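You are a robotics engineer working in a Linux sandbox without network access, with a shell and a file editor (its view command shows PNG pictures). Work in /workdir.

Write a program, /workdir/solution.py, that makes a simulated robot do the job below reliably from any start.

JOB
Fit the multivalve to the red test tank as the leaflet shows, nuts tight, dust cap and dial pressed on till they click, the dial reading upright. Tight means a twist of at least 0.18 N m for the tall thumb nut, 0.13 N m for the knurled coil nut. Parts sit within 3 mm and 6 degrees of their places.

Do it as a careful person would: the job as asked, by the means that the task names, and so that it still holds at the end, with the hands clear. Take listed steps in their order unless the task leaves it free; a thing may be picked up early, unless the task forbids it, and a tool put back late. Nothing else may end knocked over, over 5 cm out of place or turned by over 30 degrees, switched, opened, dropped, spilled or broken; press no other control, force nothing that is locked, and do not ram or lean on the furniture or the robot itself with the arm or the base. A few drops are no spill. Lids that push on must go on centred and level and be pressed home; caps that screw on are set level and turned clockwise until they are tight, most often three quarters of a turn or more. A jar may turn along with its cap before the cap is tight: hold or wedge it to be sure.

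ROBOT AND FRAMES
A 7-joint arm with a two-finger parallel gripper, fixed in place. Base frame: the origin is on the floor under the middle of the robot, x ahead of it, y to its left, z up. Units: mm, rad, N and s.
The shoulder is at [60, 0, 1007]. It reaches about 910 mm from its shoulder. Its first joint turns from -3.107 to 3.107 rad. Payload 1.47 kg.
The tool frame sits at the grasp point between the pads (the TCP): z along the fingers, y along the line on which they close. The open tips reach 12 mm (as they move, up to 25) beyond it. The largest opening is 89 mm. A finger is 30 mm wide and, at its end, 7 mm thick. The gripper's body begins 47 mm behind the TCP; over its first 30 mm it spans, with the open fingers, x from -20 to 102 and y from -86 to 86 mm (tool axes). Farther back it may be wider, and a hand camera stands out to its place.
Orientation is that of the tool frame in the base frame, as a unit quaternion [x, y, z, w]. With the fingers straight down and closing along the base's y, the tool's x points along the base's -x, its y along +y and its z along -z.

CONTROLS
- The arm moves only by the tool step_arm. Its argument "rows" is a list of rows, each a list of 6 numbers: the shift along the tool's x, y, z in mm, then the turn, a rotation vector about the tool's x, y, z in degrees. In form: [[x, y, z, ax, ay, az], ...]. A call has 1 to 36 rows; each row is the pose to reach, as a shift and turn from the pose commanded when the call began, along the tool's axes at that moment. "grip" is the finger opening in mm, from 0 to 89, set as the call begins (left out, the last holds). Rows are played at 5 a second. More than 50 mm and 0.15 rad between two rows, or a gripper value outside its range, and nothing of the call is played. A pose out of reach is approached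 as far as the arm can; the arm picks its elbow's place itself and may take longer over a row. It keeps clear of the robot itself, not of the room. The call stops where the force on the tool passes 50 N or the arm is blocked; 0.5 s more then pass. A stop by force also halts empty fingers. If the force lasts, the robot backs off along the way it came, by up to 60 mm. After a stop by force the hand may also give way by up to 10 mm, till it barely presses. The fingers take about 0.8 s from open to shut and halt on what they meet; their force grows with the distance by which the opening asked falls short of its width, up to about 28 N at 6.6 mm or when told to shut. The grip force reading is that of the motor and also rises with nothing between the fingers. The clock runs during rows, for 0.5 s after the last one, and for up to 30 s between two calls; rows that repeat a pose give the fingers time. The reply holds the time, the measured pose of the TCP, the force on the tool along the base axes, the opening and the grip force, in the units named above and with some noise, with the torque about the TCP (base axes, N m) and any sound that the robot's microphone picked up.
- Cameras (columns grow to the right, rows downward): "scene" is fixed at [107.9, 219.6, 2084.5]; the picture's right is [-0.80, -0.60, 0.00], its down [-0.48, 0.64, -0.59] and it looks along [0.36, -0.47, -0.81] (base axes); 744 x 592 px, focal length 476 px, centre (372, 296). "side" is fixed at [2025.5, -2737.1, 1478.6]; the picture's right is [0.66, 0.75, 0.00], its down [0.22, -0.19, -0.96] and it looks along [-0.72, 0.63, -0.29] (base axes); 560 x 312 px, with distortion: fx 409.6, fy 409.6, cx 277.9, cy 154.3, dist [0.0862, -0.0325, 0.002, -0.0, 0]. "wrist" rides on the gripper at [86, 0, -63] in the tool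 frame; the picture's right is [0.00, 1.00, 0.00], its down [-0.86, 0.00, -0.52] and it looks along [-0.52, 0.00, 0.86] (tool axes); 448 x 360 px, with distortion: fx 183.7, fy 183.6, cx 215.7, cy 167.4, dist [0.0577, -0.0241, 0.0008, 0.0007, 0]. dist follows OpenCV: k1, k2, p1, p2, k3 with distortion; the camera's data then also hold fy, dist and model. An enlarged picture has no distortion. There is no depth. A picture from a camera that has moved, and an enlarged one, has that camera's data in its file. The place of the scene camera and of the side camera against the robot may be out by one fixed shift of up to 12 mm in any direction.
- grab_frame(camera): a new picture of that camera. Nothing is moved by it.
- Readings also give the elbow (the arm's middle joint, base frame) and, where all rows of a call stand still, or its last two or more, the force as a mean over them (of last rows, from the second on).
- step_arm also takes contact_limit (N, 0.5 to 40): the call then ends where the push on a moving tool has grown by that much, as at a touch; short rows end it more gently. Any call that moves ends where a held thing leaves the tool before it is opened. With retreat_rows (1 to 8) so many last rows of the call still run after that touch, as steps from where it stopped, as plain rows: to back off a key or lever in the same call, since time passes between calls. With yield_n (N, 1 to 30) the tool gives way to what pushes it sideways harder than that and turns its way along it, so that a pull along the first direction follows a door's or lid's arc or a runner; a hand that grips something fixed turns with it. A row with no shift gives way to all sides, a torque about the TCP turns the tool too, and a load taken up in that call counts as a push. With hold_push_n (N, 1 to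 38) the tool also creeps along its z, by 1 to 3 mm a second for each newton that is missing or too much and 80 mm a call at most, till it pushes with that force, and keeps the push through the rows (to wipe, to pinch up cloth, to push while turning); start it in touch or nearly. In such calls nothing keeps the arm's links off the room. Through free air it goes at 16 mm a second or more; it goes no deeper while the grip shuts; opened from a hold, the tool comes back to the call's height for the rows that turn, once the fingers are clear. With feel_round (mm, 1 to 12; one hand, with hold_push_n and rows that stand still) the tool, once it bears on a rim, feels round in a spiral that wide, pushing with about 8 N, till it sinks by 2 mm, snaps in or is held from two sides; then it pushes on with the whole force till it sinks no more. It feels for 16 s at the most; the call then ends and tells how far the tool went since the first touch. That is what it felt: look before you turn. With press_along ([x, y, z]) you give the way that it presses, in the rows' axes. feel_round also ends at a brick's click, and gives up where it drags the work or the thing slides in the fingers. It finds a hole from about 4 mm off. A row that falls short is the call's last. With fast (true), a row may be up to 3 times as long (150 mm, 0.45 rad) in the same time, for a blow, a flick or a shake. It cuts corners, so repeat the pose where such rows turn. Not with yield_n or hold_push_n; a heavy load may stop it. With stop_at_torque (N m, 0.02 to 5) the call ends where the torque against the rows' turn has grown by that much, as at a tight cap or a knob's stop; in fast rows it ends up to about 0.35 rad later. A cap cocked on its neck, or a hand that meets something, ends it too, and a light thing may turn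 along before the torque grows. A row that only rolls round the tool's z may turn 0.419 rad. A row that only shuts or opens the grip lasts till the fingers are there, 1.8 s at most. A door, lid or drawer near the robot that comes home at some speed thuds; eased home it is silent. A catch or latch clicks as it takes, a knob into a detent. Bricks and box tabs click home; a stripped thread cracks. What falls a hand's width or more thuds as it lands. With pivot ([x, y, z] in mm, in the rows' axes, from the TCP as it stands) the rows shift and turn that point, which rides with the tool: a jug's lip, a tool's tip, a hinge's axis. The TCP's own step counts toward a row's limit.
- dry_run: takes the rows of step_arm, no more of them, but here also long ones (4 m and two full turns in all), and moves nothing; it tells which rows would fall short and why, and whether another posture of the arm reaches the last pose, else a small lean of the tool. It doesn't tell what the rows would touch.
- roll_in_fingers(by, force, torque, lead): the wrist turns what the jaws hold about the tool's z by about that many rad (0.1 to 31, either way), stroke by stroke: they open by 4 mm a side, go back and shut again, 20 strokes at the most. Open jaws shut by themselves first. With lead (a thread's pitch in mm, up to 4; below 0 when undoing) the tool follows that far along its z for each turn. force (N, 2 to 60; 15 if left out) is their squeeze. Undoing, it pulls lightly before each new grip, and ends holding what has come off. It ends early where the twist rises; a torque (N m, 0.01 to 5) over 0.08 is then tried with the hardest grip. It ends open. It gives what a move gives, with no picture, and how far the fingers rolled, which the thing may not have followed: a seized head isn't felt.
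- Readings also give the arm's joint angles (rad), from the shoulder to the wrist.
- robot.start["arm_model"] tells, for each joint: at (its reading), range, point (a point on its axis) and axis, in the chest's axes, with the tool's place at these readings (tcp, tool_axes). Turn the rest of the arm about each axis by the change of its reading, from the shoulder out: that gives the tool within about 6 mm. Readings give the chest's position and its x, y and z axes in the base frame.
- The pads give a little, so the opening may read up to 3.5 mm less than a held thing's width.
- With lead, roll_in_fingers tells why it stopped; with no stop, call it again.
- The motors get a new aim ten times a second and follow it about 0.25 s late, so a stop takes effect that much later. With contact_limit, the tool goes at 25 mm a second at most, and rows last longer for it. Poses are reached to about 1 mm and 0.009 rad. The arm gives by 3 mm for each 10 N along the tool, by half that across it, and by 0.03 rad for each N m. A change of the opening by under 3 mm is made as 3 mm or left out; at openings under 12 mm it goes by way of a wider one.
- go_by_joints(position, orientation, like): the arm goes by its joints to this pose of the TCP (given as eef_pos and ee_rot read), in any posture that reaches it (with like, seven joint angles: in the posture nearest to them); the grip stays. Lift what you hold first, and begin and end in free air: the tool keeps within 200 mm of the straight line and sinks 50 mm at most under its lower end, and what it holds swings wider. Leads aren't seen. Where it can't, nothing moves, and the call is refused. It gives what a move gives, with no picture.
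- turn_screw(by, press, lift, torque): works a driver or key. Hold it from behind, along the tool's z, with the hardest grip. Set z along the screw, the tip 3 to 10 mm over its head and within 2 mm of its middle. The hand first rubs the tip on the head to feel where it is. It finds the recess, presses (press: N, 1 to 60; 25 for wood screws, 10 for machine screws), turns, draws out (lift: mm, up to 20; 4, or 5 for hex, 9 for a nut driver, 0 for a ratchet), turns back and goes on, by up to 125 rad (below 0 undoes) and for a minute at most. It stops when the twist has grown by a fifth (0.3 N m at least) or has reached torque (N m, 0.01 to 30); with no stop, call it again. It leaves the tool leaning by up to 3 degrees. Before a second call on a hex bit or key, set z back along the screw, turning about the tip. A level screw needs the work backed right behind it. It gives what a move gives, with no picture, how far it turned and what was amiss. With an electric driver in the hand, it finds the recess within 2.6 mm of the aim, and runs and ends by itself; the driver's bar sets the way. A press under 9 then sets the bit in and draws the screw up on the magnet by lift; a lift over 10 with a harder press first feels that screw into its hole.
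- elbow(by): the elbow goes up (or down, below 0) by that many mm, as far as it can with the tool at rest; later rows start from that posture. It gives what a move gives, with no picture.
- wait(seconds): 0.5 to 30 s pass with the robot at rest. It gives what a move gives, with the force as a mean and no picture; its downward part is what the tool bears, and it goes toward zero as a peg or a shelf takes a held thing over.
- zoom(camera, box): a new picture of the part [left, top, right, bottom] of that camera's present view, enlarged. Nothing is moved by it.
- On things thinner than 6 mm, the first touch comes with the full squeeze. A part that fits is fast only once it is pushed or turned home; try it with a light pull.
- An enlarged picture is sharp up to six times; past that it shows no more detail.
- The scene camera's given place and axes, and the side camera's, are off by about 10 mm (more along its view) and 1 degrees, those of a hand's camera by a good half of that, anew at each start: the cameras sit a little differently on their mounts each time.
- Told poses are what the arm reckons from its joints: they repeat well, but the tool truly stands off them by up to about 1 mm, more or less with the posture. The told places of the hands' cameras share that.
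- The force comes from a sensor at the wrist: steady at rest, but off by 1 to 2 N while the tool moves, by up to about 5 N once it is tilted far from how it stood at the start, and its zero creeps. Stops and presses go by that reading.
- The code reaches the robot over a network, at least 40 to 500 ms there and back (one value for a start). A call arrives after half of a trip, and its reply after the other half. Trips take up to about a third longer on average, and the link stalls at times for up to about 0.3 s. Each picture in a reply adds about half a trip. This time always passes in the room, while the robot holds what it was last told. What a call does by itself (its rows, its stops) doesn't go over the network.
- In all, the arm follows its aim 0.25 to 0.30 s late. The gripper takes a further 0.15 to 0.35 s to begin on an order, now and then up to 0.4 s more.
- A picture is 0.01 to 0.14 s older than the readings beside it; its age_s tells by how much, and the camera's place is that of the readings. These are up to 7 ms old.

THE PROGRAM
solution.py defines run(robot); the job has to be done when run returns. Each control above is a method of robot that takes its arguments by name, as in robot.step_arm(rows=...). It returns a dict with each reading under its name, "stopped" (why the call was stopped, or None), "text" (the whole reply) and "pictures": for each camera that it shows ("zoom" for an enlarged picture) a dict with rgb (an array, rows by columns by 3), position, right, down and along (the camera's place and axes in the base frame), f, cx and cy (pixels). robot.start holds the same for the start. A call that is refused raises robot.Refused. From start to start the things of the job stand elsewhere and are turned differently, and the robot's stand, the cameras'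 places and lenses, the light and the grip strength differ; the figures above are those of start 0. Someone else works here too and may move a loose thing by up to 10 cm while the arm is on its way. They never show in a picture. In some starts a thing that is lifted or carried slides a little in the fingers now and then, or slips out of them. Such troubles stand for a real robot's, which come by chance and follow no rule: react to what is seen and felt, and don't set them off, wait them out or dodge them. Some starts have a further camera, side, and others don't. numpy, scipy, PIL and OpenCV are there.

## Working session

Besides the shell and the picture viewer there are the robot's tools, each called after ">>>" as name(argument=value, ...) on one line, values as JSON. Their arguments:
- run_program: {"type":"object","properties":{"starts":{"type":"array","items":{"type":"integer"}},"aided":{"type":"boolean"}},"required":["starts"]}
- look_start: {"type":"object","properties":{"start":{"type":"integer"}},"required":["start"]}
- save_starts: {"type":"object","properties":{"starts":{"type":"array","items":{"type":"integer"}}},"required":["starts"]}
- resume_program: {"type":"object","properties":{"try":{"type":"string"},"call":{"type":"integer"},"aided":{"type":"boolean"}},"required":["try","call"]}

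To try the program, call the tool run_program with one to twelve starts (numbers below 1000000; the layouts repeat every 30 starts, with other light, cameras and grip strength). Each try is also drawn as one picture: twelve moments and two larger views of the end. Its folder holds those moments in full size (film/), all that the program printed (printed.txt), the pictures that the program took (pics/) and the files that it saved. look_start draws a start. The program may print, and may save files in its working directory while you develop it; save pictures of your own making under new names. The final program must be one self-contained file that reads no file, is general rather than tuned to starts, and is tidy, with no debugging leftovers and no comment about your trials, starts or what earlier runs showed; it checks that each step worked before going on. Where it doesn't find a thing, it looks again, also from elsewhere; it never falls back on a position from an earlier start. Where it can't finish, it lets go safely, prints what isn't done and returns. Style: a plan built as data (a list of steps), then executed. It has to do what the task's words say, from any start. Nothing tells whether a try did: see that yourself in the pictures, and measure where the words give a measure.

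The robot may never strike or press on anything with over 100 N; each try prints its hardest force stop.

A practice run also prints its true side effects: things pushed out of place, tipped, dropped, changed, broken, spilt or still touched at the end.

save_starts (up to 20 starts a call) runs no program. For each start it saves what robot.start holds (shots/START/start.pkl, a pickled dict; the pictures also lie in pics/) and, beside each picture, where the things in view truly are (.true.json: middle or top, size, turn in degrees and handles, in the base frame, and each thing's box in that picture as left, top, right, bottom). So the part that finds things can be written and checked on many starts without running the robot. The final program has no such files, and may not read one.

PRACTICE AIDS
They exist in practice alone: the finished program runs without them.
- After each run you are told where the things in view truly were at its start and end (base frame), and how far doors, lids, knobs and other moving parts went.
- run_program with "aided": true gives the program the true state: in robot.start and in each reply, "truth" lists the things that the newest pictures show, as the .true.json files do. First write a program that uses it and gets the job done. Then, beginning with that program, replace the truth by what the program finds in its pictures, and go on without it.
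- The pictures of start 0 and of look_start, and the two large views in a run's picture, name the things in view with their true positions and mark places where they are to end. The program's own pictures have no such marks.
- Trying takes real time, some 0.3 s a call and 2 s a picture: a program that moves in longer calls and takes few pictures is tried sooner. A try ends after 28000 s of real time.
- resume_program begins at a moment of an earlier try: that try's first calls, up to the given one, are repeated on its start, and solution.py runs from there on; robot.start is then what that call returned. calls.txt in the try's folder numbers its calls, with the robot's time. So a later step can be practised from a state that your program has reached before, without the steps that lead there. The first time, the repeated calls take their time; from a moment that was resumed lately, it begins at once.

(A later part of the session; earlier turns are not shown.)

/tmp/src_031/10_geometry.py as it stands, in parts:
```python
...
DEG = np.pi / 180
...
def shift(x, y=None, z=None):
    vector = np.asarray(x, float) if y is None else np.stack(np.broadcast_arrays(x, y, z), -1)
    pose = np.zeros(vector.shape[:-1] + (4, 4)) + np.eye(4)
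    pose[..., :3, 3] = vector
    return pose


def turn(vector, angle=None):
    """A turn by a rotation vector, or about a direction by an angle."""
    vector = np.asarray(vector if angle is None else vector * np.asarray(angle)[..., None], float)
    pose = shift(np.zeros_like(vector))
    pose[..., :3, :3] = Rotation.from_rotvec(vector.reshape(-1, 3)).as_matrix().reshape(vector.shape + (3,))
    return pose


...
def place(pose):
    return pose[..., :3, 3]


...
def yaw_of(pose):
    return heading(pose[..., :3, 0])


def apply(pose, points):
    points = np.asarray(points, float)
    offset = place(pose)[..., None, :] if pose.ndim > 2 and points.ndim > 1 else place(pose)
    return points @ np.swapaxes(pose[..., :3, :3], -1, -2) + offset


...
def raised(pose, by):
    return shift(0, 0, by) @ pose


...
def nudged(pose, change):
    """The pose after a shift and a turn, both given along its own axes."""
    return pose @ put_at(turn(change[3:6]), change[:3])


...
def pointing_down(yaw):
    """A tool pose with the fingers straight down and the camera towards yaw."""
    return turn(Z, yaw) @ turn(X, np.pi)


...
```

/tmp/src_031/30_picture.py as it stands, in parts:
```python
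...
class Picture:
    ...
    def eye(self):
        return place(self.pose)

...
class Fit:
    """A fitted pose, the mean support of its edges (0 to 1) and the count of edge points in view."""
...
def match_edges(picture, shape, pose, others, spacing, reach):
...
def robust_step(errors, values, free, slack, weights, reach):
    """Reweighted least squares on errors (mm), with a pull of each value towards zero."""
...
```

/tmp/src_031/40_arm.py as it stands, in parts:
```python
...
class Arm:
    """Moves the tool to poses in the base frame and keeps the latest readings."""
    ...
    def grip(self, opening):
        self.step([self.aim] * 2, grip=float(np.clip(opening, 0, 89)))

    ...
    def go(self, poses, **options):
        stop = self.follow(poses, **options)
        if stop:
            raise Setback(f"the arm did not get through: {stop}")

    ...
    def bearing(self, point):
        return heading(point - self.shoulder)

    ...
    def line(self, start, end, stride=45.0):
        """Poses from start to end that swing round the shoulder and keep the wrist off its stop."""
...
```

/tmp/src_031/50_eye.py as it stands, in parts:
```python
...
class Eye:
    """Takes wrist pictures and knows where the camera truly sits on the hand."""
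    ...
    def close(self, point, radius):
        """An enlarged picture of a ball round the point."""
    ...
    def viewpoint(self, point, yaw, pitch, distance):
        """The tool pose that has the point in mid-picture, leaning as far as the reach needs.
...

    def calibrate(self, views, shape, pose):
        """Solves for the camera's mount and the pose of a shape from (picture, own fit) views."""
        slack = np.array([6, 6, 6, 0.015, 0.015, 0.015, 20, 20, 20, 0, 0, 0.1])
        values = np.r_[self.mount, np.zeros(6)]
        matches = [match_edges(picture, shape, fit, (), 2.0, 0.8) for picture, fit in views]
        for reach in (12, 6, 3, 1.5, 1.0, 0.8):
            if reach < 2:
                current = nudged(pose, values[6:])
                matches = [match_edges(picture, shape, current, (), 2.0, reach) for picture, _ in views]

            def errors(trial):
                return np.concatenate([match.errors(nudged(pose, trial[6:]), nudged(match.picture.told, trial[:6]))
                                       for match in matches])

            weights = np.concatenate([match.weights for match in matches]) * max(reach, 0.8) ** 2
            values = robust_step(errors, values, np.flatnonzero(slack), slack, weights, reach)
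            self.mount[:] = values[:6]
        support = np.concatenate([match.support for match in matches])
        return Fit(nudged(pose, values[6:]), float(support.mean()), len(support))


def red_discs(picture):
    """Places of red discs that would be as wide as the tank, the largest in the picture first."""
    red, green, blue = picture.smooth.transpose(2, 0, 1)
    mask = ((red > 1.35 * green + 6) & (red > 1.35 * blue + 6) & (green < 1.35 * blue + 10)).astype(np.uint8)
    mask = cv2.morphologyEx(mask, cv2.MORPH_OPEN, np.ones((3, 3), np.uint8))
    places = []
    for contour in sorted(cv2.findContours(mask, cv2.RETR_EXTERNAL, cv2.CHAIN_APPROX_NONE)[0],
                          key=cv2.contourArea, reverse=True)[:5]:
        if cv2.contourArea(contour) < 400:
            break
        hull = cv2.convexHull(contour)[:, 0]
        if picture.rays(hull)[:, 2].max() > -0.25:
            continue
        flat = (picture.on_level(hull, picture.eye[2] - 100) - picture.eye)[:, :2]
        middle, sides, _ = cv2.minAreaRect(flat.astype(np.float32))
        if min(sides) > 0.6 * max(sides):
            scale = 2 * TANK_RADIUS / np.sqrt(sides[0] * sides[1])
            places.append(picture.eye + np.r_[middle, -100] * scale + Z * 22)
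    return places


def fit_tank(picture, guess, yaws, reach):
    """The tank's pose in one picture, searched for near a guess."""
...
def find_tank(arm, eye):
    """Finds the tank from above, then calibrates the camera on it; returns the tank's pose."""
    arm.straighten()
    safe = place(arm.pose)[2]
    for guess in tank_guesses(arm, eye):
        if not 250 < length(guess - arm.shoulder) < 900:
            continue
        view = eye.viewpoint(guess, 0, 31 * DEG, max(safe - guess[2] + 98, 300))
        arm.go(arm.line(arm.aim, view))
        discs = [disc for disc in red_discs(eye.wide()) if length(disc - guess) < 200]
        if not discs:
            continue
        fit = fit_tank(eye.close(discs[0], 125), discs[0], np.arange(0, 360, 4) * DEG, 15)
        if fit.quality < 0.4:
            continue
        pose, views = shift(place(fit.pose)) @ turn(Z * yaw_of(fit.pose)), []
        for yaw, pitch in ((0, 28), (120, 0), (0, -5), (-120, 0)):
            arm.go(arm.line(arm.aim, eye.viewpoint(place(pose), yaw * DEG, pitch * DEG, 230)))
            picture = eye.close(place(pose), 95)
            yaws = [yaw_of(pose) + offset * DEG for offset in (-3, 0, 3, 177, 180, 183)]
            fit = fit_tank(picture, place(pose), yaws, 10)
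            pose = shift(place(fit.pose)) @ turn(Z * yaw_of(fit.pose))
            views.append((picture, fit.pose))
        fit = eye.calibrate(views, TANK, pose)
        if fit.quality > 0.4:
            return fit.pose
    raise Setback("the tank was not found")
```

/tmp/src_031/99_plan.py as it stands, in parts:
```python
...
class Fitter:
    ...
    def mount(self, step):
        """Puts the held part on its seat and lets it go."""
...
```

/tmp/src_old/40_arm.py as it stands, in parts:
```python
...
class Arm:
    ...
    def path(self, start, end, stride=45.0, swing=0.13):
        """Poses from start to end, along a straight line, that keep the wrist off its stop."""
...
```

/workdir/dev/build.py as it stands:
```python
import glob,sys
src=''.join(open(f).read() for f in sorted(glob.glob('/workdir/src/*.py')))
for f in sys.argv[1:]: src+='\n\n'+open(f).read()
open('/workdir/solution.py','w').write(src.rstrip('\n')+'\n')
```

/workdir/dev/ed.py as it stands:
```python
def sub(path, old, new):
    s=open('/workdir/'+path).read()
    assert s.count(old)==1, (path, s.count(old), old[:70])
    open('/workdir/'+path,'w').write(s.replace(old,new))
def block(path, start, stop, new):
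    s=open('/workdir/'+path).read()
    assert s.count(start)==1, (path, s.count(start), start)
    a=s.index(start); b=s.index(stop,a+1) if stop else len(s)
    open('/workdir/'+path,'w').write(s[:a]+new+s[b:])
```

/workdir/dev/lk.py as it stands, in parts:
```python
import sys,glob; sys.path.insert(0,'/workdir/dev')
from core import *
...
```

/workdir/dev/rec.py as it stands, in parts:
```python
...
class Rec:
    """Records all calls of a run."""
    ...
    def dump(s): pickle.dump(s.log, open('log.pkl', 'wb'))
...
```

```bash
cd /workdir && cp src/50_eye.py /tmp/50_eye_old.py && python3 - <<'EOF'
import sys; sys.path.insert(0,'/workdir/dev')
from ed import *
p='src/50_eye.py'
block(p,"    def calibrate(self, views, shape, pose):","def red_discs",'''    def calibrate(self, views, shape, pose):
        """Solves for the camera's mount and the pose of a shape.

        A view holds a picture, the shape's pose fitted to that alone, and the arm's error of place there.
        """
        slack = np.r_[6, 6, 6, 0.015, 0.015, 0.015, 20, 20, 20, 0, 0, 0.1, np.repeat([view[2] for view in views], 3)]
        values = np.r_[self.mount, np.zeros(len(slack) - 6)]
        matches = [match_edges(picture, shape, fit, (), 2.0, 0.8) for picture, fit, _ in views]

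        def poses(trial):
            return shift(trial[12:].reshape(-1, 3)) @ nudged(pose, trial[6:12])

        def errors(trial):
            return np.concatenate([match.errors(seen, nudged(match.picture.told, trial[:6]))
                                   for match, seen in zip(matches, poses(trial))])

        for reach in (12, 6, 3, 1.5, 1.0, 0.8):
            if reach < 2:
                matches = [match_edges(view[0], shape, seen, (), 2.0, reach) for view, seen in zip(views, poses(values))]
            weights = np.concatenate([match.weights for match in matches]) * max(reach, 0.8) ** 2
            values = robust_step(errors, values, np.flatnonzero(slack), slack, weights, reach)
            self.mount[:] = values[:6]
        support = np.concatenate([match.support for match in matches])
        return Fit(nudged(pose, values[6:12]), float(support.mean()), len(support))


''')
block(p,"        pose, views = shift(place(fit.pose))","        fit = eye.calibrate",'''        pose, views = shift(place(fit.pose)) @ turn(Z * yaw_of(fit.pose)), []
        tools = [eye.viewpoint(place(pose), 0, pitch * DEG, 230) for pitch in (28, -15)]
        tools += list(shift(place(pose) + 70 * Z) @ pointing_down(arm.bearing(place(pose)) + np.array([-2.1, 0, 2.1])))
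        for tool, error in zip(tools, (0.3, 0.3, 0, 0, 0)):
            arm.go(arm.line(arm.aim, tool))
            picture = eye.close(place(pose), 85)
            yaws = [yaw_of(pose) + offset * DEG for offset in (-3, 0, 3, 177, 180, 183)]
            fit = fit_tank(picture, place(pose), yaws, 10)
            pose = shift(place(fit.pose)) @ turn(Z * yaw_of(fit.pose))
            views.append((picture, fit.pose, error))
''')
EOF
cat > /tmp/e.py <<'EOF'
def run(robot):
    robot=Rec(robot); arm=Arm(robot); eye=Eye(robot,arm); t=time.time()
    cal=Eye.calibrate; keep={}
    def c(self,views,shape,pose):
        keep['views']=[(v[1],v[2]) for v in views]; keep['pose']=pose; f=cal(self,views,shape,pose); print('q',f.quality); return f
    Eye.calibrate=c
    tank=find_tank(arm,eye); print(eye.mount[:3],eye.mount[3:]/DEG,place(tank),yaw_of(tank)/DEG,arm.reply['time'],time.time()-t)
    arm.go([raised(arm.aim,30)])
    for o in (89,40):
        arm.grip(o); eye.close(apply(arm.pose,(0,0,10)),o/2+15)
    robot.dump(); pickle.dump(dict(keep,mount=eye.mount,tank=tank),open('meta.pkl','wb'))
EOF
python3 dev/build.py dev/rec.py /tmp/e.py
```

```text
(no output)
```

>>> run_program(starts=[4,5,0,14,33,47], aided=true)

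```text
start 4: the program ran to its end; ended at 28 s after 19 calls; force stops 0; side effects: none; picture: runs/032_start4/film.png
truly, at the start (base frame, mm): seal ring middle [635.0, -46.0, 753.0], turned -46.0 degrees; multivalve middle [802.0, 19.0, 799.0], turned -45.0 degrees; valve coil middle [458.0, 159.0, 754.0], turned 13.0 degrees; tall thumb nut middle [527.0, 277.0, 753.0], turned 89.0 degrees; tall thumb nut middle [621.0, 342.0, 753.0], turned -141.0 degrees; dust cap middle [586.0, 308.0, 748.0], turned -178.0 degrees; level dial middle [707.0, 231.0, 748.0], turned -45.0 degrees; knurled coil nut middle [494.0, 227.0, 747.0], turned 142.0 degrees
truly, at the end (base frame, mm): seal ring middle [635.0, -46.0, 753.0], turned -46.0 degrees; multivalve middle [802.0, 19.0, 799.0], turned -45.0 degrees; valve coil middle [458.0, 159.0, 754.0], turned 13.0 degrees; tall thumb nut middle [527.0, 277.0, 753.0], turned 89.0 degrees; tall thumb nut middle [621.0, 342.0, 753.0], turned -141.0 degrees; dust cap middle [586.0, 308.0, 748.0], turned -178.0 degrees; level dial middle [707.0, 231.0, 748.0], turned -45.0 degrees; knurled coil nut middle [494.0, 227.0, 747.0], turned 142.0 degrees; multivalve leaflet middle [869.0, 324.0, 873.0], turned -51.0 degrees
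q 0.8407956372560725
[ -2.01  -3.87 -12.35] [-0.11 -0.02  0.63] [623.14 140.94 810.01] -45.037025588951394 23.7 13.297330617904663

start 5: the program ran to its end; ended at 28 s after 19 calls; force stops 0; side effects: none; picture: runs/032_start5/film.png
truly, at the start (base frame, mm): seal ring middle [677.0, 23.0, 753.0], turned -4.0 degrees; multivalve middle [754.0, 180.0, 799.0], turned 0.0 degrees; valve coil middle [574.0, 287.0, 754.0], turned -11.0 degrees; tall thumb nut middle [389.0, 243.0, 753.0], turned -124.0 degrees; tall thumb nut middle [600.0, -27.0, 753.0], turned -109.0 degrees; dust cap middle [764.0, -3.0, 748.0], turned -132.0 degrees; level dial middle [462.0, 9.0, 748.0], turned 16.0 degrees; knurled coil nut middle [410.0, 76.0, 747.0], turned 1.0 degrees; multivalve leaflet middle [550.0, 448.0, 873.0], turned -2.0 degrees
truly, at the end (base frame, mm): seal ring middle [677.0, 23.0, 753.0], turned -4.0 degrees; multivalve middle [754.0, 180.0, 799.0], turned 0.0 degrees; valve coil middle [574.0, 287.0, 754.0], turned -11.0 degrees; tall thumb nut middle [389.0, 243.0, 753.0], turned -124.0 degrees; tall thumb nut middle [600.0, -27.0, 753.0], turned -109.0 degrees; dust cap middle [764.0, -3.0, 748.0], turned -132.0 degrees; level dial middle [462.0, 9.0, 748.0], turned 16.0 degrees; knurled coil nut middle [410.0, 76.0, 747.0], turned 1.0 degrees; multivalve leaflet middle [550.0, 448.0, 873.0], turned -2.0 degrees
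q 0.7820070337296113
[ 1.61 -3.76 -8.52] [ 1.19  0.06 -0.14] [539.98 139.27 810.2 ] -0.20191247100618476 23.5 13.994157552719116

start 0: the program ran to its end; ended at 27 s after 19 calls; force stops 0; side effects: none; picture: runs/032_start0/film.png
truly, at the start (base frame, mm): seal ring middle [746.0, -152.0, 753.0], turned -45.0 degrees; multivalve middle [908.0, -88.0, 799.0], turned -45.0 degrees; valve coil middle [575.0, 217.0, 754.0], turned 79.0 degrees; tall thumb nut middle [773.0, -60.0, 753.0], turned 175.0 degrees; tall thumb nut middle [595.0, 118.0, 753.0], turned -162.0 degrees; dust cap middle [450.0, 61.0, 748.0], turned -84.0 degrees; level dial middle [644.0, 150.0, 748.0], turned 41.0 degrees; knurled coil nut middle [576.0, 6.0, 747.0], turned -159.0 degrees
truly, at the end (base frame, mm): seal ring middle [746.0, -152.0, 753.0], turned -45.0 degrees; multivalve middle [908.0, -88.0, 799.0], turned -45.0 degrees; valve coil middle [575.0, 217.0, 754.0], turned 79.0 degrees; tall thumb nut middle [773.0, -60.0, 753.0], turned 175.0 degrees; tall thumb nut middle [595.0, 118.0, 753.0], turned -162.0 degrees; dust cap middle [450.0, 61.0, 748.0], turned -84.0 degrees; level dial middle [644.0, 150.0, 748.0], turned 41.0 degrees; knurled coil nut middle [576.0, 6.0, 747.0], turned -159.0 degrees; multivalve leaflet middle [964.0, 112.0, 873.0], turned -38.0 degrees
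q 0.8890724202391769
[0.92 0.44 2.61] [ 0.25  0.2  -0.03] [729.3   36.34 811.59] -45.15115519373148 23.1 13.908914566040039

start 14: the program ran to its end; ended at 32 s after 19 calls; force stops 0; side effects: none; picture: runs/032_start14/film.png
truly, at the start (base frame, mm): seal ring middle [370.0, 265.0, 753.0], turned -90.0 degrees; multivalve middle [530.0, 196.0, 799.0], turned -90.0 degrees; valve coil middle [444.0, 546.0, 754.0], turned -167.0 degrees; tall thumb nut middle [538.0, 549.0, 753.0], turned 148.0 degrees; tall thumb nut middle [361.0, 404.0, 753.0], turned -97.0 degrees; dust cap middle [541.0, 298.0, 748.0], turned 85.0 degrees; level dial middle [632.0, 360.0, 748.0], turned -173.0 degrees; knurled coil nut middle [402.0, 643.0, 747.0], turned -4.0 degrees; multivalve leaflet middle [788.0, 393.0, 873.0], turned -89.0 degrees
truly, at the end (base frame, mm): seal ring middle [370.0, 265.0, 753.0], turned -90.0 degrees; multivalve middle [530.0, 196.0, 799.0], turned -90.0 degrees; valve coil middle [444.0, 546.0, 754.0], turned -167.0 degrees; tall thumb nut middle [538.0, 549.0, 753.0], turned 148.0 degrees; tall thumb nut middle [361.0, 404.0, 753.0], turned -97.0 degrees; dust cap middle [541.0, 298.0, 748.0], turned 85.0 degrees; level dial middle [632.0, 360.0, 748.0], turned -173.0 degrees; knurled coil nut middle [402.0, 643.0, 747.0], turned -4.0 degrees; multivalve leaflet middle [788.0, 393.0, 873.0], turned -89.0 degrees
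q 0.876523916295493
[ 0.26 -1.96 -1.24] [0.29 0.38 0.09] [490.8 410.1 809.8] -89.69569779814636 25.9 15.156524658203125

start 33: the program ran to its end; ended at 29 s after 19 calls; force stops 0; side effects: none; picture: runs/032_start33/film.png
truly, at the start (base frame, mm): seal ring middle [675.0, -152.0, 753.0], turned -45.0 degrees; multivalve middle [837.0, -88.0, 799.0], turned -45.0 degrees; valve coil middle [670.0, 249.0, 754.0], turned 45.0 degrees; tall thumb nut middle [443.0, 142.0, 753.0], turned 20.0 degrees; tall thumb nut middle [452.0, 53.0, 753.0], turned -34.0 degrees; dust cap middle [605.0, 153.0, 748.0], turned 131.0 degrees; level dial middle [779.0, -173.0, 748.0], turned -137.0 degrees; knurled coil nut middle [516.0, 89.0, 747.0], turned 22.0 degrees
truly, at the end (base frame, mm): seal ring middle [675.0, -152.0, 753.0], turned -45.0 degrees; multivalve middle [837.0, -88.0, 799.0], turned -45.0 degrees; valve coil middle [670.0, 249.0, 754.0], turned 45.0 degrees; tall thumb nut middle [443.0, 142.0, 753.0], turned 20.0 degrees; tall thumb nut middle [452.0, 53.0, 753.0], turned -34.0 degrees; dust cap middle [605.0, 153.0, 748.0], turned 131.0 degrees; level dial middle [779.0, -173.0, 748.0], turned -137.0 degrees; knurled coil nut middle [516.0, 89.0, 747.0], turned 22.0 degrees; multivalve leaflet middle [937.0, 162.0, 873.0], turned -39.0 degrees
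q 0.8697892669117713
[-1.16 -4.25 -1.92] [ 0.79 -0.09 -0.24] [657.88  35.48 809.98] -45.36690143024425 24.2 14.517929553985596

start 47: the program ran to its end; ended at 30 s after 21 calls; force stops 0; side effects: none; picture: runs/032_start47/film.png
truly, at the start (base frame, mm): seal ring middle [674.0, -11.0, 753.0], turned -50.0 degrees; multivalve middle [837.0, 54.0, 799.0], turned -45.0 degrees; valve coil middle [479.0, 258.0, 754.0], turned 155.0 degrees; tall thumb nut middle [568.0, 282.0, 753.0], turned 170.0 degrees; tall thumb nut middle [400.0, 201.0, 753.0], turned 20.0 degrees; dust cap middle [589.0, 51.0, 748.0], turned -36.0 degrees; level dial middle [528.0, 74.0, 748.0], turned 52.0 degrees; knurled coil nut middle [676.0, 329.0, 747.0], turned 25.0 degrees
truly, at the end (base frame, mm): seal ring middle [674.0, -11.0, 753.0], turned -50.0 degrees; multivalve middle [837.0, 54.0, 799.0], turned -45.0 degrees; valve coil middle [479.0, 258.0, 754.0], turned 155.0 degrees; tall thumb nut middle [568.0, 282.0, 753.0], turned 170.0 degrees; tall thumb nut middle [400.0, 201.0, 753.0], turned 20.0 degrees; dust cap middle [589.0, 51.0, 748.0], turned -36.0 degrees; level dial middle [528.0, 74.0, 748.0], turned 52.0 degrees; knurled coil nut middle [676.0, 329.0, 747.0], turned 25.0 degrees; multivalve leaflet middle [853.0, 417.0, 873.0], turned -56.0 degrees
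q 0.873750118135393
[-3.8   2.18 10.84] [ 0.01 -0.26  0.08] [657.78 177.62 809.73] -45.32487602733433 25.1 15.140178442001343
```

```bash
cd /workdir && wc -l src/* dev/* && cat src/99_plan*
```

```text
   257 src/10_geometry.py
   126 src/20_shapes.py
   247 src/30_picture.py
   225 src/40_arm.py
   142 src/50_eye.py
   136 src/60_bench.py
   207 src/70_finding.py
   180 src/75_scout.py
   178 src/80_planner.py
   147 src/85_hand.py
   344 src/99_plan.py
    77 dev/base.py
    20 dev/boot.py
     4 dev/build.py
    47 dev/core.py
     9 dev/ed.py
    59 dev/geom.py
     2 dev/geom14.pkl
     1 dev/geom14b.pkl
    59 dev/geom2.py
    11 dev/j.py
    20 dev/lib.py
    14 dev/lk.py
    15 dev/mont.py
    16 dev/ov.py
     1 dev/pr.sh
    26 dev/rec.py
    11 dev/show.py
    10 dev/t1.py
    13 dev/t10.py
    21 dev/t11.py
    18 dev/t2.py
     9 dev/t3.py
    12 dev/t4.py
    10 dev/t5.py
    24 dev/t6.py
    24 dev/t7.py
    14 dev/t8.py
    32 dev/t9.py
    99 dev/trace.py
     9 dev/x1.py
    21 dev/x10.py
    35 dev/x2.py
    31 dev/x3.py
    38 dev/x4.py
    56 dev/x5.py
    19 dev/x6.py
    17 dev/x7.py
    40 dev/x8.py
    50 dev/x9.py
    28 dev/y1.py
  3211 total
# ---------------------------------------------------------------- the plan

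@dataclass(frozen=True)
class Step:
    """One step of the leaflet.

    seat is the part's place in the valve's frame. entry is the height over the seat at which the part
    first meets what it goes on, rest the height at which it stays until it is pressed or screwed home.
    """
    name: str
    kind: Kind
    seat: tuple
    entry: float
    rest: float
    click: bool = False
    twist: float = 0.0


PLAN = (
    Step("seal ring round the collar", SEAL, (0, 0, -VALVE_SEAT), entry=4.0, rest=3.0),
    Step("multivalve on the studs", BODY, (0, 0, 0), entry=54.0, rest=0.0),
    Step("first thumb nut tight", NUT, (STUDS[0], 0, 0), entry=7.0, rest=5.3, twist=0.18),
    Step("second thumb nut tight", NUT, (STUDS[1], 0, 0), entry=7.0, rest=5.3, twist=0.18),
    Step("dust cap clicked on", CAP, (*FILLER, 11.0), entry=9.5, rest=1.2, click=True),
    Step("dial clicked on upright", GAUGE, (*DIAL_BOSS, 14.8), entry=5.6, rest=1.2, click=True),
    Step("coil on its post", MAGNET, (*COIL_POST, 6.5), entry=33.5, rest=0.4),
    Step("coil nut tight", KNOB, (*COIL_POST, 33.5), entry=6.5, rest=5.5, twist=0.13),
)


def station_of(step, seat):
    if step.twist:
        return Station(seat, step.entry + 3, final=True, threaded=True)
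    return Station(raised(seat, step.rest), step.entry + 10 - step.rest, final=True)


class Fitter:
    """Carries out the steps of the plan and checks each of them."""

    def __init__(self, robot):
        self.arm = arm = Arm(robot)
        self.eye = eye = Eye(robot, arm)
        self.bench = bench = Bench(arm, find_tank(arm, eye))
        self.scout = Scout(arm, eye, bench, [step.kind for step in PLAN])
        self.planner = Planner(arm, bench)
        self.hand = Hand(arm, eye, bench, self.planner)
        self.base = bench.things[0]
        self.mounted = {}
        self.stray = None
        self.scout.overview()

    def valve_on(self, pose):
        """The valve's frame for a pose of the base, which is the tank until the valve is on."""
        return pose if self.base.shape is VALVE else raised(pose, VALVE_SEAT)

    def seat_of(self, step):
        return self.valve_on(self.base.pose) @ shift(step.seat)

    def sight_seat(self, step, picture, part, pose):
        """The step's seat as the picture shows it, with the step's part at the given pose."""
        base = self.base
        others = self.bench.solids(base, part) + [(part.shape, pose)]
        fit = refine([picture], base.shape, base.pose, (1.5, 1.5, 0.7, 0.005, 0.005, 0.01), others, (2, 1.2, 0.8, 0.6))
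        return self.valve_on(fit.pose if fit.quality > 0.3 else base.pose) @ shift(step.seat)

    def seat_picture(self, step, height):
        point = place(self.seat_of(step)) + Z * (height + step.kind.height) / 2
        return self.eye.close(point + 0.2 * (place(self.base.pose) - point), 100 if step.kind is BODY else 55)

    def take(self, part, goal, direct=True):
        """Takes the part in the best way there is; returns the station that the grasp is meant for."""
        for move in islice(self.planner.moves(part, goal, direct), 10):
            if self.hand.take(part, move):
                return move.station
        raise Setback(f"there is no way to take the {part.kind.name}")

    def shut_in(self):
        """A step and its part, if the valve and its fittings would leave too little room to take that."""
        bench = self.bench
        for index, step in list(enumerate(PLAN))[2:]:
            fittings = [Thing(earlier.kind.shape, self.seat_of(earlier)) for earlier in PLAN[1:index]]
            for part in bench.parts([step.kind]):
                if length(part.middle - place(bench.tank)) < 180:
                    now = self.planner.costs_to_take(part).min()
                    bench.things += fittings
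                    later = self.planner.costs_to_take(part).min()
                    del bench.things[-len(fittings):]
                    if later > now + 3:
                        return step, part
        return None, None

    def lay_out(self):
        """Finds all parts, and moves those away from the tank that would be shut in."""
        for _ in range(6):
            self.arm.grip(0)
            self.scout.search(lambda: not self.scout.missing())
            step, part = self.shut_in()
            if part is None:
                return
            if part := self.scout.inspect(part):
                self.hand.set_down(self.take(part, station_of(step, self.seat_of(step)), direct=False))

    def fetch(self, step):
        """Gets the step's part into a grasp that can mount it, setting it down on the way if need be."""
        goal = station_of(step, self.seat_of(step))
        part, self.stray = self.stray or self.scout.find(step.kind), None
        for _ in range(5):
            station = self.take(part, goal)
            if station is goal:
                return
            part = self.hand.set_down(station)
        raise Setback(f"the {step.kind.name} could not be brought into a good grasp")

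    def line_up(self, step, spin, height):
        """Corrects the held part's place over its seat by eye; returns the seat."""
        arm, hand = self.arm, self.hand
        for _ in range(3):
            picture = self.seat_picture(step, height)
            if not hand.look(picture) or (step.twist and between(axis(hand.held), -Z) > 5 * DEG):
                raise Setback(f"the {step.kind.name} has turned in the fingers")
            seat = self.sight_seat(step, picture, hand.part, hand.part_pose)
            tool = hand.tool_for(raised(seat @ spin, height))
            miss = gap(arm.pose, tool)
            arm.go([tool])
            if length(miss[:3]) < 3 and length(miss[3:]) < 3 * DEG:
                break
        return seat

    def feel_in(self):
        """Feels round with the held part; tells whether it has sunk into something or is held by it."""
        arm = self.arm
        down = (-arm.pose[2, :3]).round(3).tolist()
        found = arm.call("step_arm", rows=[[0] * 6] * 3, hold_push_n=6, feel_round=3, press_along=down)
        arm.call("step_arm", rows=[[0] * 6] * 5, hold_push_n=1, press_along=down)
        return any(word in found for word in ("sank", "snap", "two sides"))

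    def thread_holds(self, zero):
        """Gives the held nut a first turn, then tries it with a light pull."""
        arm, nut = self.arm, self.hand.part_pose
        arm.step(swung(arm.aim, np.outer(np.linspace(0.1, 0.5, 5), -axis(nut)), place(nut)), loaded=True)
        arm.step([raised(arm.pose, 4)] * 3, loaded=True)
        pull = zero[2] - arm.force[2]
        arm.step([raised(arm.aim, -3.5)] * 2, loaded=True)
        return pull > 2.5

    def goes_on(self, step, seat):
        """Lowers the held part onto the seat, feeling round if need be; tells whether it has gone on."""
        arm, hand, zero = self.arm, self.hand, self.arm.force

        def above_rest():
            return (place(hand.part_pose) - place(seat))[2] - step.rest

        arm.lower(raised(arm.aim, step.rest - step.entry - 10), 3.0, 13)
        if step.kind is SEAL or (self.thread_holds(zero) if step.twist else above_rest() < 2.2):
            return True
        held = self.feel_in() and step.kind is not BODY
        if self.thread_holds(zero) if step.twist else above_rest() < (4.0 if held else 2.2):
            return True
        arm.follow([hand.tool_for(raised(hand.part_pose, step.entry + 10 - step.rest - above_rest()))], 5, contact_limit=6)
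        return above_rest() + step.rest < step.entry + 4

    def mount(self, step):
        """Puts the held part on its seat and lets it go."""
        arm, hand, part = self.arm, self.hand, self.hand.part
        station, hover = station_of(step, self.seat_of(step)), step.entry + 10
        arm.sounds.clear()
        for _ in range(3):
            spin = hand.carry(station, hover - (place(station.pose) - place(self.seat_of(step)))[2])
            seat = self.line_up(step, spin, hover)
            tool = hand.tool_for(raised(seat @ spin, step.entry + 3))
            arm.go([tool], stride=5)
            arm.trim(tool)
            with suppress(Dropped):
                if not self.goes_on(step, seat):
                    continue
            part.kind, self.mounted[step] = None, part
            self.scout.wanted.remove(step.kind)
            hand.let_go(raised(self.seat_of(step), step.rest))
            return
        raise Setback(f"the {step.kind.name} does not go on")

    def check(self, step, highest):
        """Makes sure by eye that the step's part sits on its seat, or over it by up to a height."""
        kind, part, best = step.kind, self.mounted[step], None
        for side in (None, 0.0, 2.1, -2.1):
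            seat = self.seat_of(step)
            if side is not None and not self.scout.visit(place(seat) + 10 * Z, 60, 170, 30 * DEG, side, without=[part]):
                continue
            picture = self.seat_picture(step, highest)
            seat = self.sight_seat(step, picture, part, raised(seat, highest))
            fit = locate(picture, kind.shape, raised(seat, highest / 2), grid(0.75, 3, 3, 1.5 + highest / 2),
                         (2, 2, 1.5, 0.04, 0.04, 0.05 * (kind in (BODY, MAGNET))), self.bench.solids(part))
            error = gap(seat, dial_turned(picture, fit.pose, 12) if kind is GAUGE else fit.pose)
            fit.pose = nudged(self.seat_of(step), error)
            error[2] -= np.clip(error[2], 0, highest)
            if fit.quality > 0.45 and length(error[:3]) < 2.5 and length(error[3:]) < 4 * DEG:
                part.pose = fit.pose
                return
            best = fit if best is None or fit.quality > best.quality else best
        del self.mounted[step]
        self.scout.wanted.append(kind)
        part.kind, part.pose = kind, best.pose
        if best.quality > 0.45:
            self.stray = part
        else:
            self.bench.things.remove(part)
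            self.scout.forget(place(seat))
        raise Setback(f"the {kind.name} does not sit right")

    def press(self, step):
        """Presses the part with the shut fingertips until it clicks."""
        arm, bench, part = self.arm, self.bench, self.mounted[step]
        top = shift(apply(part.pose, (0, 0, step.kind.height)))
        tools = arm.leaning(top @ pointing_down(circle(24)) @ shift(0, 0, 10 - tip_reach(0) - 20), (0, 0, 34), EASY_STRETCH)
        costs = self.planner.rate(raised(tools, -10)[None], 0.0, Station(top, 10), bench.solids(part))[0]
        costs += 0.3 * length(gap(arm.aim, tools)[:, 3:])
        arm.grip(0)
        tool = next((tools[k] for k in np.argsort(costs)[:6] if np.isfinite(costs[k]) and bench.travel(tools[k])), None)
        if tool is None:
            raise Setback(f"there is no way to press the {step.kind.name}")
        arm.trim(tool)
        zero = arm.force
        arm.lower(raised(arm.aim, -14), 3.0, 8)
        for force in (8, 15, 21, 27, 32, 37, 41, 43):
            if not arm.heard("snap", "click"):
                arm.push(force, zero)
        arm.step([raised(arm.pose, 0.3)] * 2, loaded=True)
        arm.go(self.hand.way_out(raised(arm.aim, 5), part))
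        if not arm.heard("snap", "click"):
            raise Setback(f"the {step.kind.name} did not click")

    def screw(self, step):
        """Runs the nut down its thread, then twists it until the wrist measures more than is asked."""
        arm, kind, part = self.arm, step.kind, self.mounted[step]
        grasps, station = grasps_of(kind), station_of(step, self.seat_of(step))
        tools = station.pose @ grasps.tools
        costs = grasps.costs + self.planner.rate(tools, grasps.widths, station, self.bench.solids(part), grasps.final)
        costs += 0.5 * length(gap(arm.aim, tools.reshape(-1, 4, 4))[:, 3:]).reshape(costs.shape)
        part.pose = raised(station.pose, (place(part.pose) - place(station.pose))[2])
        for k in np.argsort(costs, axis=None)[:8]:
            grasp = inverse(station.pose) @ self.planner.within_reach(tools.reshape(-1, 4, 4)[k][None], station)[0]
            if np.isfinite(costs.flat[k]) and self.hand.reach_round(part, kind, grasp, 2 * kind.radius):
                break
        else:
            raise Setback(f"there is no way to turn the {kind.name}")
        arm.trim(part.pose @ grasp)
        twist = 0.0
        for _ in range(4):
            if arm.call("roll_in_fingers", by=20.0, force=15, torque=round(1.4 * step.twist, 3), lead=1.0):
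                part.pose = station.pose
                twist = self.twist_home(1.2 * step.twist)
                if twist > 1.2 * step.twist:
                    break
        arm.go(self.hand.way_out(arm.aim, part), stride=12)
        if twist <= 1.2 * step.twist:
            raise Setback(f"the {kind.name} is not tight")

    def twist_home(self, wanted):
        """Turns the nut between the fingers in small steps up to a twist; returns the twist reached."""
        arm = self.arm
        opening, zero, twist = arm.opening, arm.torque, 0.0
        arm.step([arm.aim] * 2, grip=0.0, loaded=True)
        for _ in range(6):
            if twist <= wanted:
                arm.step([arm.aim @ turn(Z * 0.03)] * 3, loaded=True)
                twist = (zero - arm.torque) @ axis(arm.pose)
        arm.step([arm.aim] * 2, grip=opening, loaded=True)
        return twist

    def carry_out(self, step):
        if step not in self.mounted:
            if step is PLAN[0]:
                self.lay_out()
            self.fetch(step)
            self.mount(step)
        if step.click or step.twist:
            self.check(step, step.rest)
        if step.click:
            self.press(step)
        if step.twist:
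            self.screw(step)
        self.check(step, 0.0)
        if step.kind is BODY:
            self.base = self.mounted[step]

    def recover(self):
        """Sets down what is still held, and brings the hand up."""
        arm, hand = self.arm, self.hand
        part = hand.part
        if part and abs(arm.opening - hand.width) > 4:
            self.scout.forget(place(arm.pose))
            hand.part = part = None
        if part:
            spots = self.planner.free_spots(place(arm.pose))
            rests = [pose for poses in resting_poses(part.kind)[::-1] for pose in poses]
            rests.sort(key=lambda pose: round(between(axis(pose), axis(hand.part_pose)), 1))
            stations = ([Station(part.pose, 70.0)] if part.kind is BODY
                        else [Station(shift(spot) @ pose) for spot in spots for pose in rests[:3]])
            for station in stations:
                try:
                    hand.set_down(station)
                    break
                except Dropped:
                    raise
                except Setback:
                    continue
        else:
            arm.follow(arm.leaning(raised(arm.aim, np.arange(8.0, 49, 8)), (0, 0, 20), FULL_STRETCH - 2))

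    def attempt(self, step):
        """Carries out a step, trying anew after each setback; tells whether it is done."""
        for _ in range(12):
            try:
                self.carry_out(step)
                print(f"Done: {step.name}.")
                return True
            except Missing as setback:
                print(f"Setback: {setback}.")
                break
            except (Setback, self.arm.robot.Refused) as setback:
                print(f"Setback: {setback}.")
            for _ in range(2):
                try:
                    self.recover()
                    break
                except (Setback, self.arm.robot.Refused) as setback:
                    print(f"Setback: {setback}.")
        return False

    def stand_clear(self):
        self.scout.visit(place(self.bench.tank), 100, 300)


def run(robot):
    try:
        fitter = Fitter(robot)
    except Setback as setback:
        print(f"Nothing is done: {setback}.")
        return
    for index, step in enumerate(PLAN):
        if not fitter.attempt(step):
            print("Not done:", ", ".join(step.name for step in PLAN[index:]))
            break
    fitter.stand_clear()
```

```bash
cd /workdir && cat src/85_hand*
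```

```text
# ---------------------------------------------------------------- taking and setting down

class Hand:
    """Takes parts up and sets them down, and knows how the held part sits in the fingers."""

    def __init__(self, arm, eye, bench, planner):
        self.arm, self.eye, self.bench, self.planner = arm, eye, bench, planner
        self.part = self.held = None
        self.width = 0.0
        self.failed = []

    @property
    def part_pose(self):
        return self.arm.pose @ self.held

    def opening_for(self, tool, width, solids, spares):
        """The widest of the openings, given as spares over the width, that there is room for."""
        for opening in np.minimum(width + np.array(spares), 89):
            if self.bench.clearance(tool[None], opening, solids, width=width)[0][0] > 3.5:
                break
        return opening

    def way_out(self, tool, part):
        """Poses that take the open fingers from the tool's pose up until they are clear of the part."""
        up = unit(Z - tool[:3, 1] * tool[2, 1])
        tips = apply(tool, [(x, y, 25) for x in (-15, 15) for y in (-12, 12)])
        rise = apply(part.pose, hull_of(part.shape))[:, 2].max() + 7 - tips[:, 2].min()
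        poses = shift(np.outer(np.linspace(0.2, 1, 5), up * max(rise, 10) / up[2])) @ tool
        return self.arm.leaning(poses, (0, 0, 20), FULL_STRETCH - 2)

    def close_up(self, kind, pose):
        return self.eye.close(middle_of(kind.shape, pose), radius_of(kind.shape) + 12)

    def reach_round(self, part, kind, grasp, width):
        """Brings the open fingers round a part; tells whether there was a way to it."""
        arm, bench = self.arm, self.bench
        tool, solids = part.pose @ grasp, bench.solids(part)
        if any(length(miss[:3]) < 6 and length(miss[3:]) < 0.25 for miss in (gap(old, tool) for old in self.failed)):
            return False
        opening = self.opening_for(tool, width, solids, (12,) if kind is SEAL else (16, 12, 9, 6))
        way = self.way_out(tool, part)
        room, _ = bench.clearance(np.array([tool, *way]), opening, solids)
        if room.min() < min(room[0] - 1, 1):
            return False
        arm.grip(opening)
        if not bench.travel(way[-1]) or not arm.reaches([tool]):
            return False
        fit = locate(self.close_up(kind, part.pose), part.shape, part.pose, grid(0.75, 3.75, 3.75, 0),
                     resting_slack(kind, part.pose), solids)
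        if fit.quality < 0.45:
            raise Setback(f"the {kind.name} is no longer where it was seen")
        part.pose = fit.pose
        tool = part.pose @ grasp
        arm.go(self.way_out(tool, part)[-1:])
        touched = arm.lower(raised(tool, -2.7), 2.0, 9) if kind is SEAL else arm.lower(tool, 4.0, 4.5)
        if touched and length(place(arm.pose) - place(tool)) > 3:
            self.failed.append(tool)
            raise Setback(f"something is in the way to the {kind.name}")
        return True

    def take(self, part, move):
        """Grips a part and lifts it off; tells whether there was a way to it."""
        arm, kind = self.arm, part.kind
        if not self.reach_round(part, kind, move.grasp, move.width):
            return False
        opening = arm.opening
        arm.grip(0)
        if abs(arm.opening + 0.4 - move.width) > 3:
            self.failed.append(arm.pose)
            arm.grip(opening)
            raise Setback(f"the {kind.name} did not come between the fingers")
        miss = gap(arm.pose, part.pose @ move.grasp)[:3]
        self.part, self.width, self.held = part, move.width, shift(miss * (1, 0, 1)) @ inverse(move.grasp)
        self.bench.things.remove(part)
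        arm.go([raised(arm.aim, 68 if kind is BODY else 6)], stride=12)
        return True

    def look(self, picture):
        """Measures anew how the held part sits in the fingers; tells whether it was made out.

        One picture leaves the distance along the line of sight open, so a part that has shifted
        is taken to have slid downwards. Nor does the tilt of a small part show from its end.
        """
        kind, tool, solids = self.part.kind, picture.tool, self.bench.solids()
        pose, grip, closing = tool @ self.held, (0, 0, np.mean(kind.band)), tool[:3, 1]
        sight, down = (unit(way - closing * (way @ closing)) for way in (apply(pose, grip) - picture.eye, -Z))
        axes = turn(turn_between(axis(tool), sight)) @ tool
        tilts = kind is BODY or abs(sight @ axis(pose)) < 0.92

        def fit(start):
            slack = np.array([1.5, 0.8, 0, 0.01, 0.03, 0.01]) * (1, 1, 1, tilts, tilts, tilts)
            return refine([picture], kind.shape, start, slack, solids, (1.5, 1, 0.7, 0.6), put_at(axes, apply(start, grip)))

        turned = swung(pose, np.outer(np.arange(-30, 31, 5) * DEG if tilts else [0], closing), apply(pose, grip))
        slides, asides = choices(np.arange(0, 16, 1.5), (-3, -1.5, 0, 1.5, 3))
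        tries = search([picture], kind.shape, turned, np.outer(slides, down) + np.outer(asides, axes[:3, 0]), 1.5, solids, 3)
        stayed, moved = fit(pose), max((fit(start) for _, start in tries), key=lambda other: other.evidence)
        best = moved if moved.evidence > 1.2 * stayed.evidence + 3 else stayed
        way, share = apply(best.pose, grip) - apply(pose, grip), down @ axes[:3, 0]
        slide = (way @ axes[:3, 0]) / share if abs(share) > 0.3 else 0.0
        best = fit(shift(sight * ((slide > 2.5) * slide * (down @ sight) - way @ sight)) @ best.pose)
        if best.quality > 0.42:
            self.held = inverse(tool) @ (dial_turned(picture, best.pose, 6) if kind is GAUGE else best.pose)
        return best.quality > 0.42

    def tool_for(self, pose):
        """The tool's pose that has the held part at a pose, leant about the part where the reach needs it."""
        return self.arm.leaning((pose @ inverse(self.held))[None], place(self.held), FULL_STRETCH - 2)[0]

    def carry(self, station, height):
        """Brings the held part to a height over the station; returns the spin with which it arrives.

        A part that has slid may let the fingertips touch down first, so those poses only cost more.
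        """
        arm, bench, kind = self.arm, self.bench, self.part.kind
        spins = SPINS[:1] if kind.keyed and station.final or kind is BODY else SPINS
        tools = station.pose @ spins @ inverse(self.held)
        costs = (self.planner.rate(raised(tools, [[0], [5]]), self.width, station, bench.solids()) + [[0], [15]]).min(0)
        costs += 0.3 * length(gap(arm.aim, tools)[:, 3:])
        if station.threaded:
            costs += np.abs(wrap(arm.bearing(place(tools)) - yaw_of(tools)) + 1.0)
        for k in np.argsort(costs)[:6]:
            end = self.tool_for(raised(station.pose @ spins[k], height))
            if np.isfinite(costs[k]) and bench.travel(end, apply(self.held, hull_of(kind.shape))):
                return spins[k]
        raise Setback(f"there is no way to carry the {kind.name}")

    def set_down(self, station):
        """Puts the held part at the station and returns it."""
        arm, kind = self.arm, self.part.kind
        height = 66 if kind is BODY else 12
        pose = station.pose @ self.carry(station, height)
        self.look(self.close_up(kind, self.part_pose))
        arm.go([self.tool_for(raised(pose, height - 3))])
        arm.lower(self.tool_for(raised(pose, -9)), 2.5, 13)
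        return self.let_go(put_at(pose, np.r_[place(self.part_pose)[:2], place(pose)[2]]))

    def let_go(self, pose):
        """Leaves the held part at a pose, draws the hand off it and returns it."""
        arm, part = self.arm, self.part
        arm.grip(self.opening_for(arm.pose, self.width, self.bench.solids(), (8,) if part.shape is RING else (12, 9, 6)))
        part.pose, self.part = pose, None
        self.bench.things.append(part)
        arm.go(self.way_out(arm.aim, part), stride=12)
        return part
```

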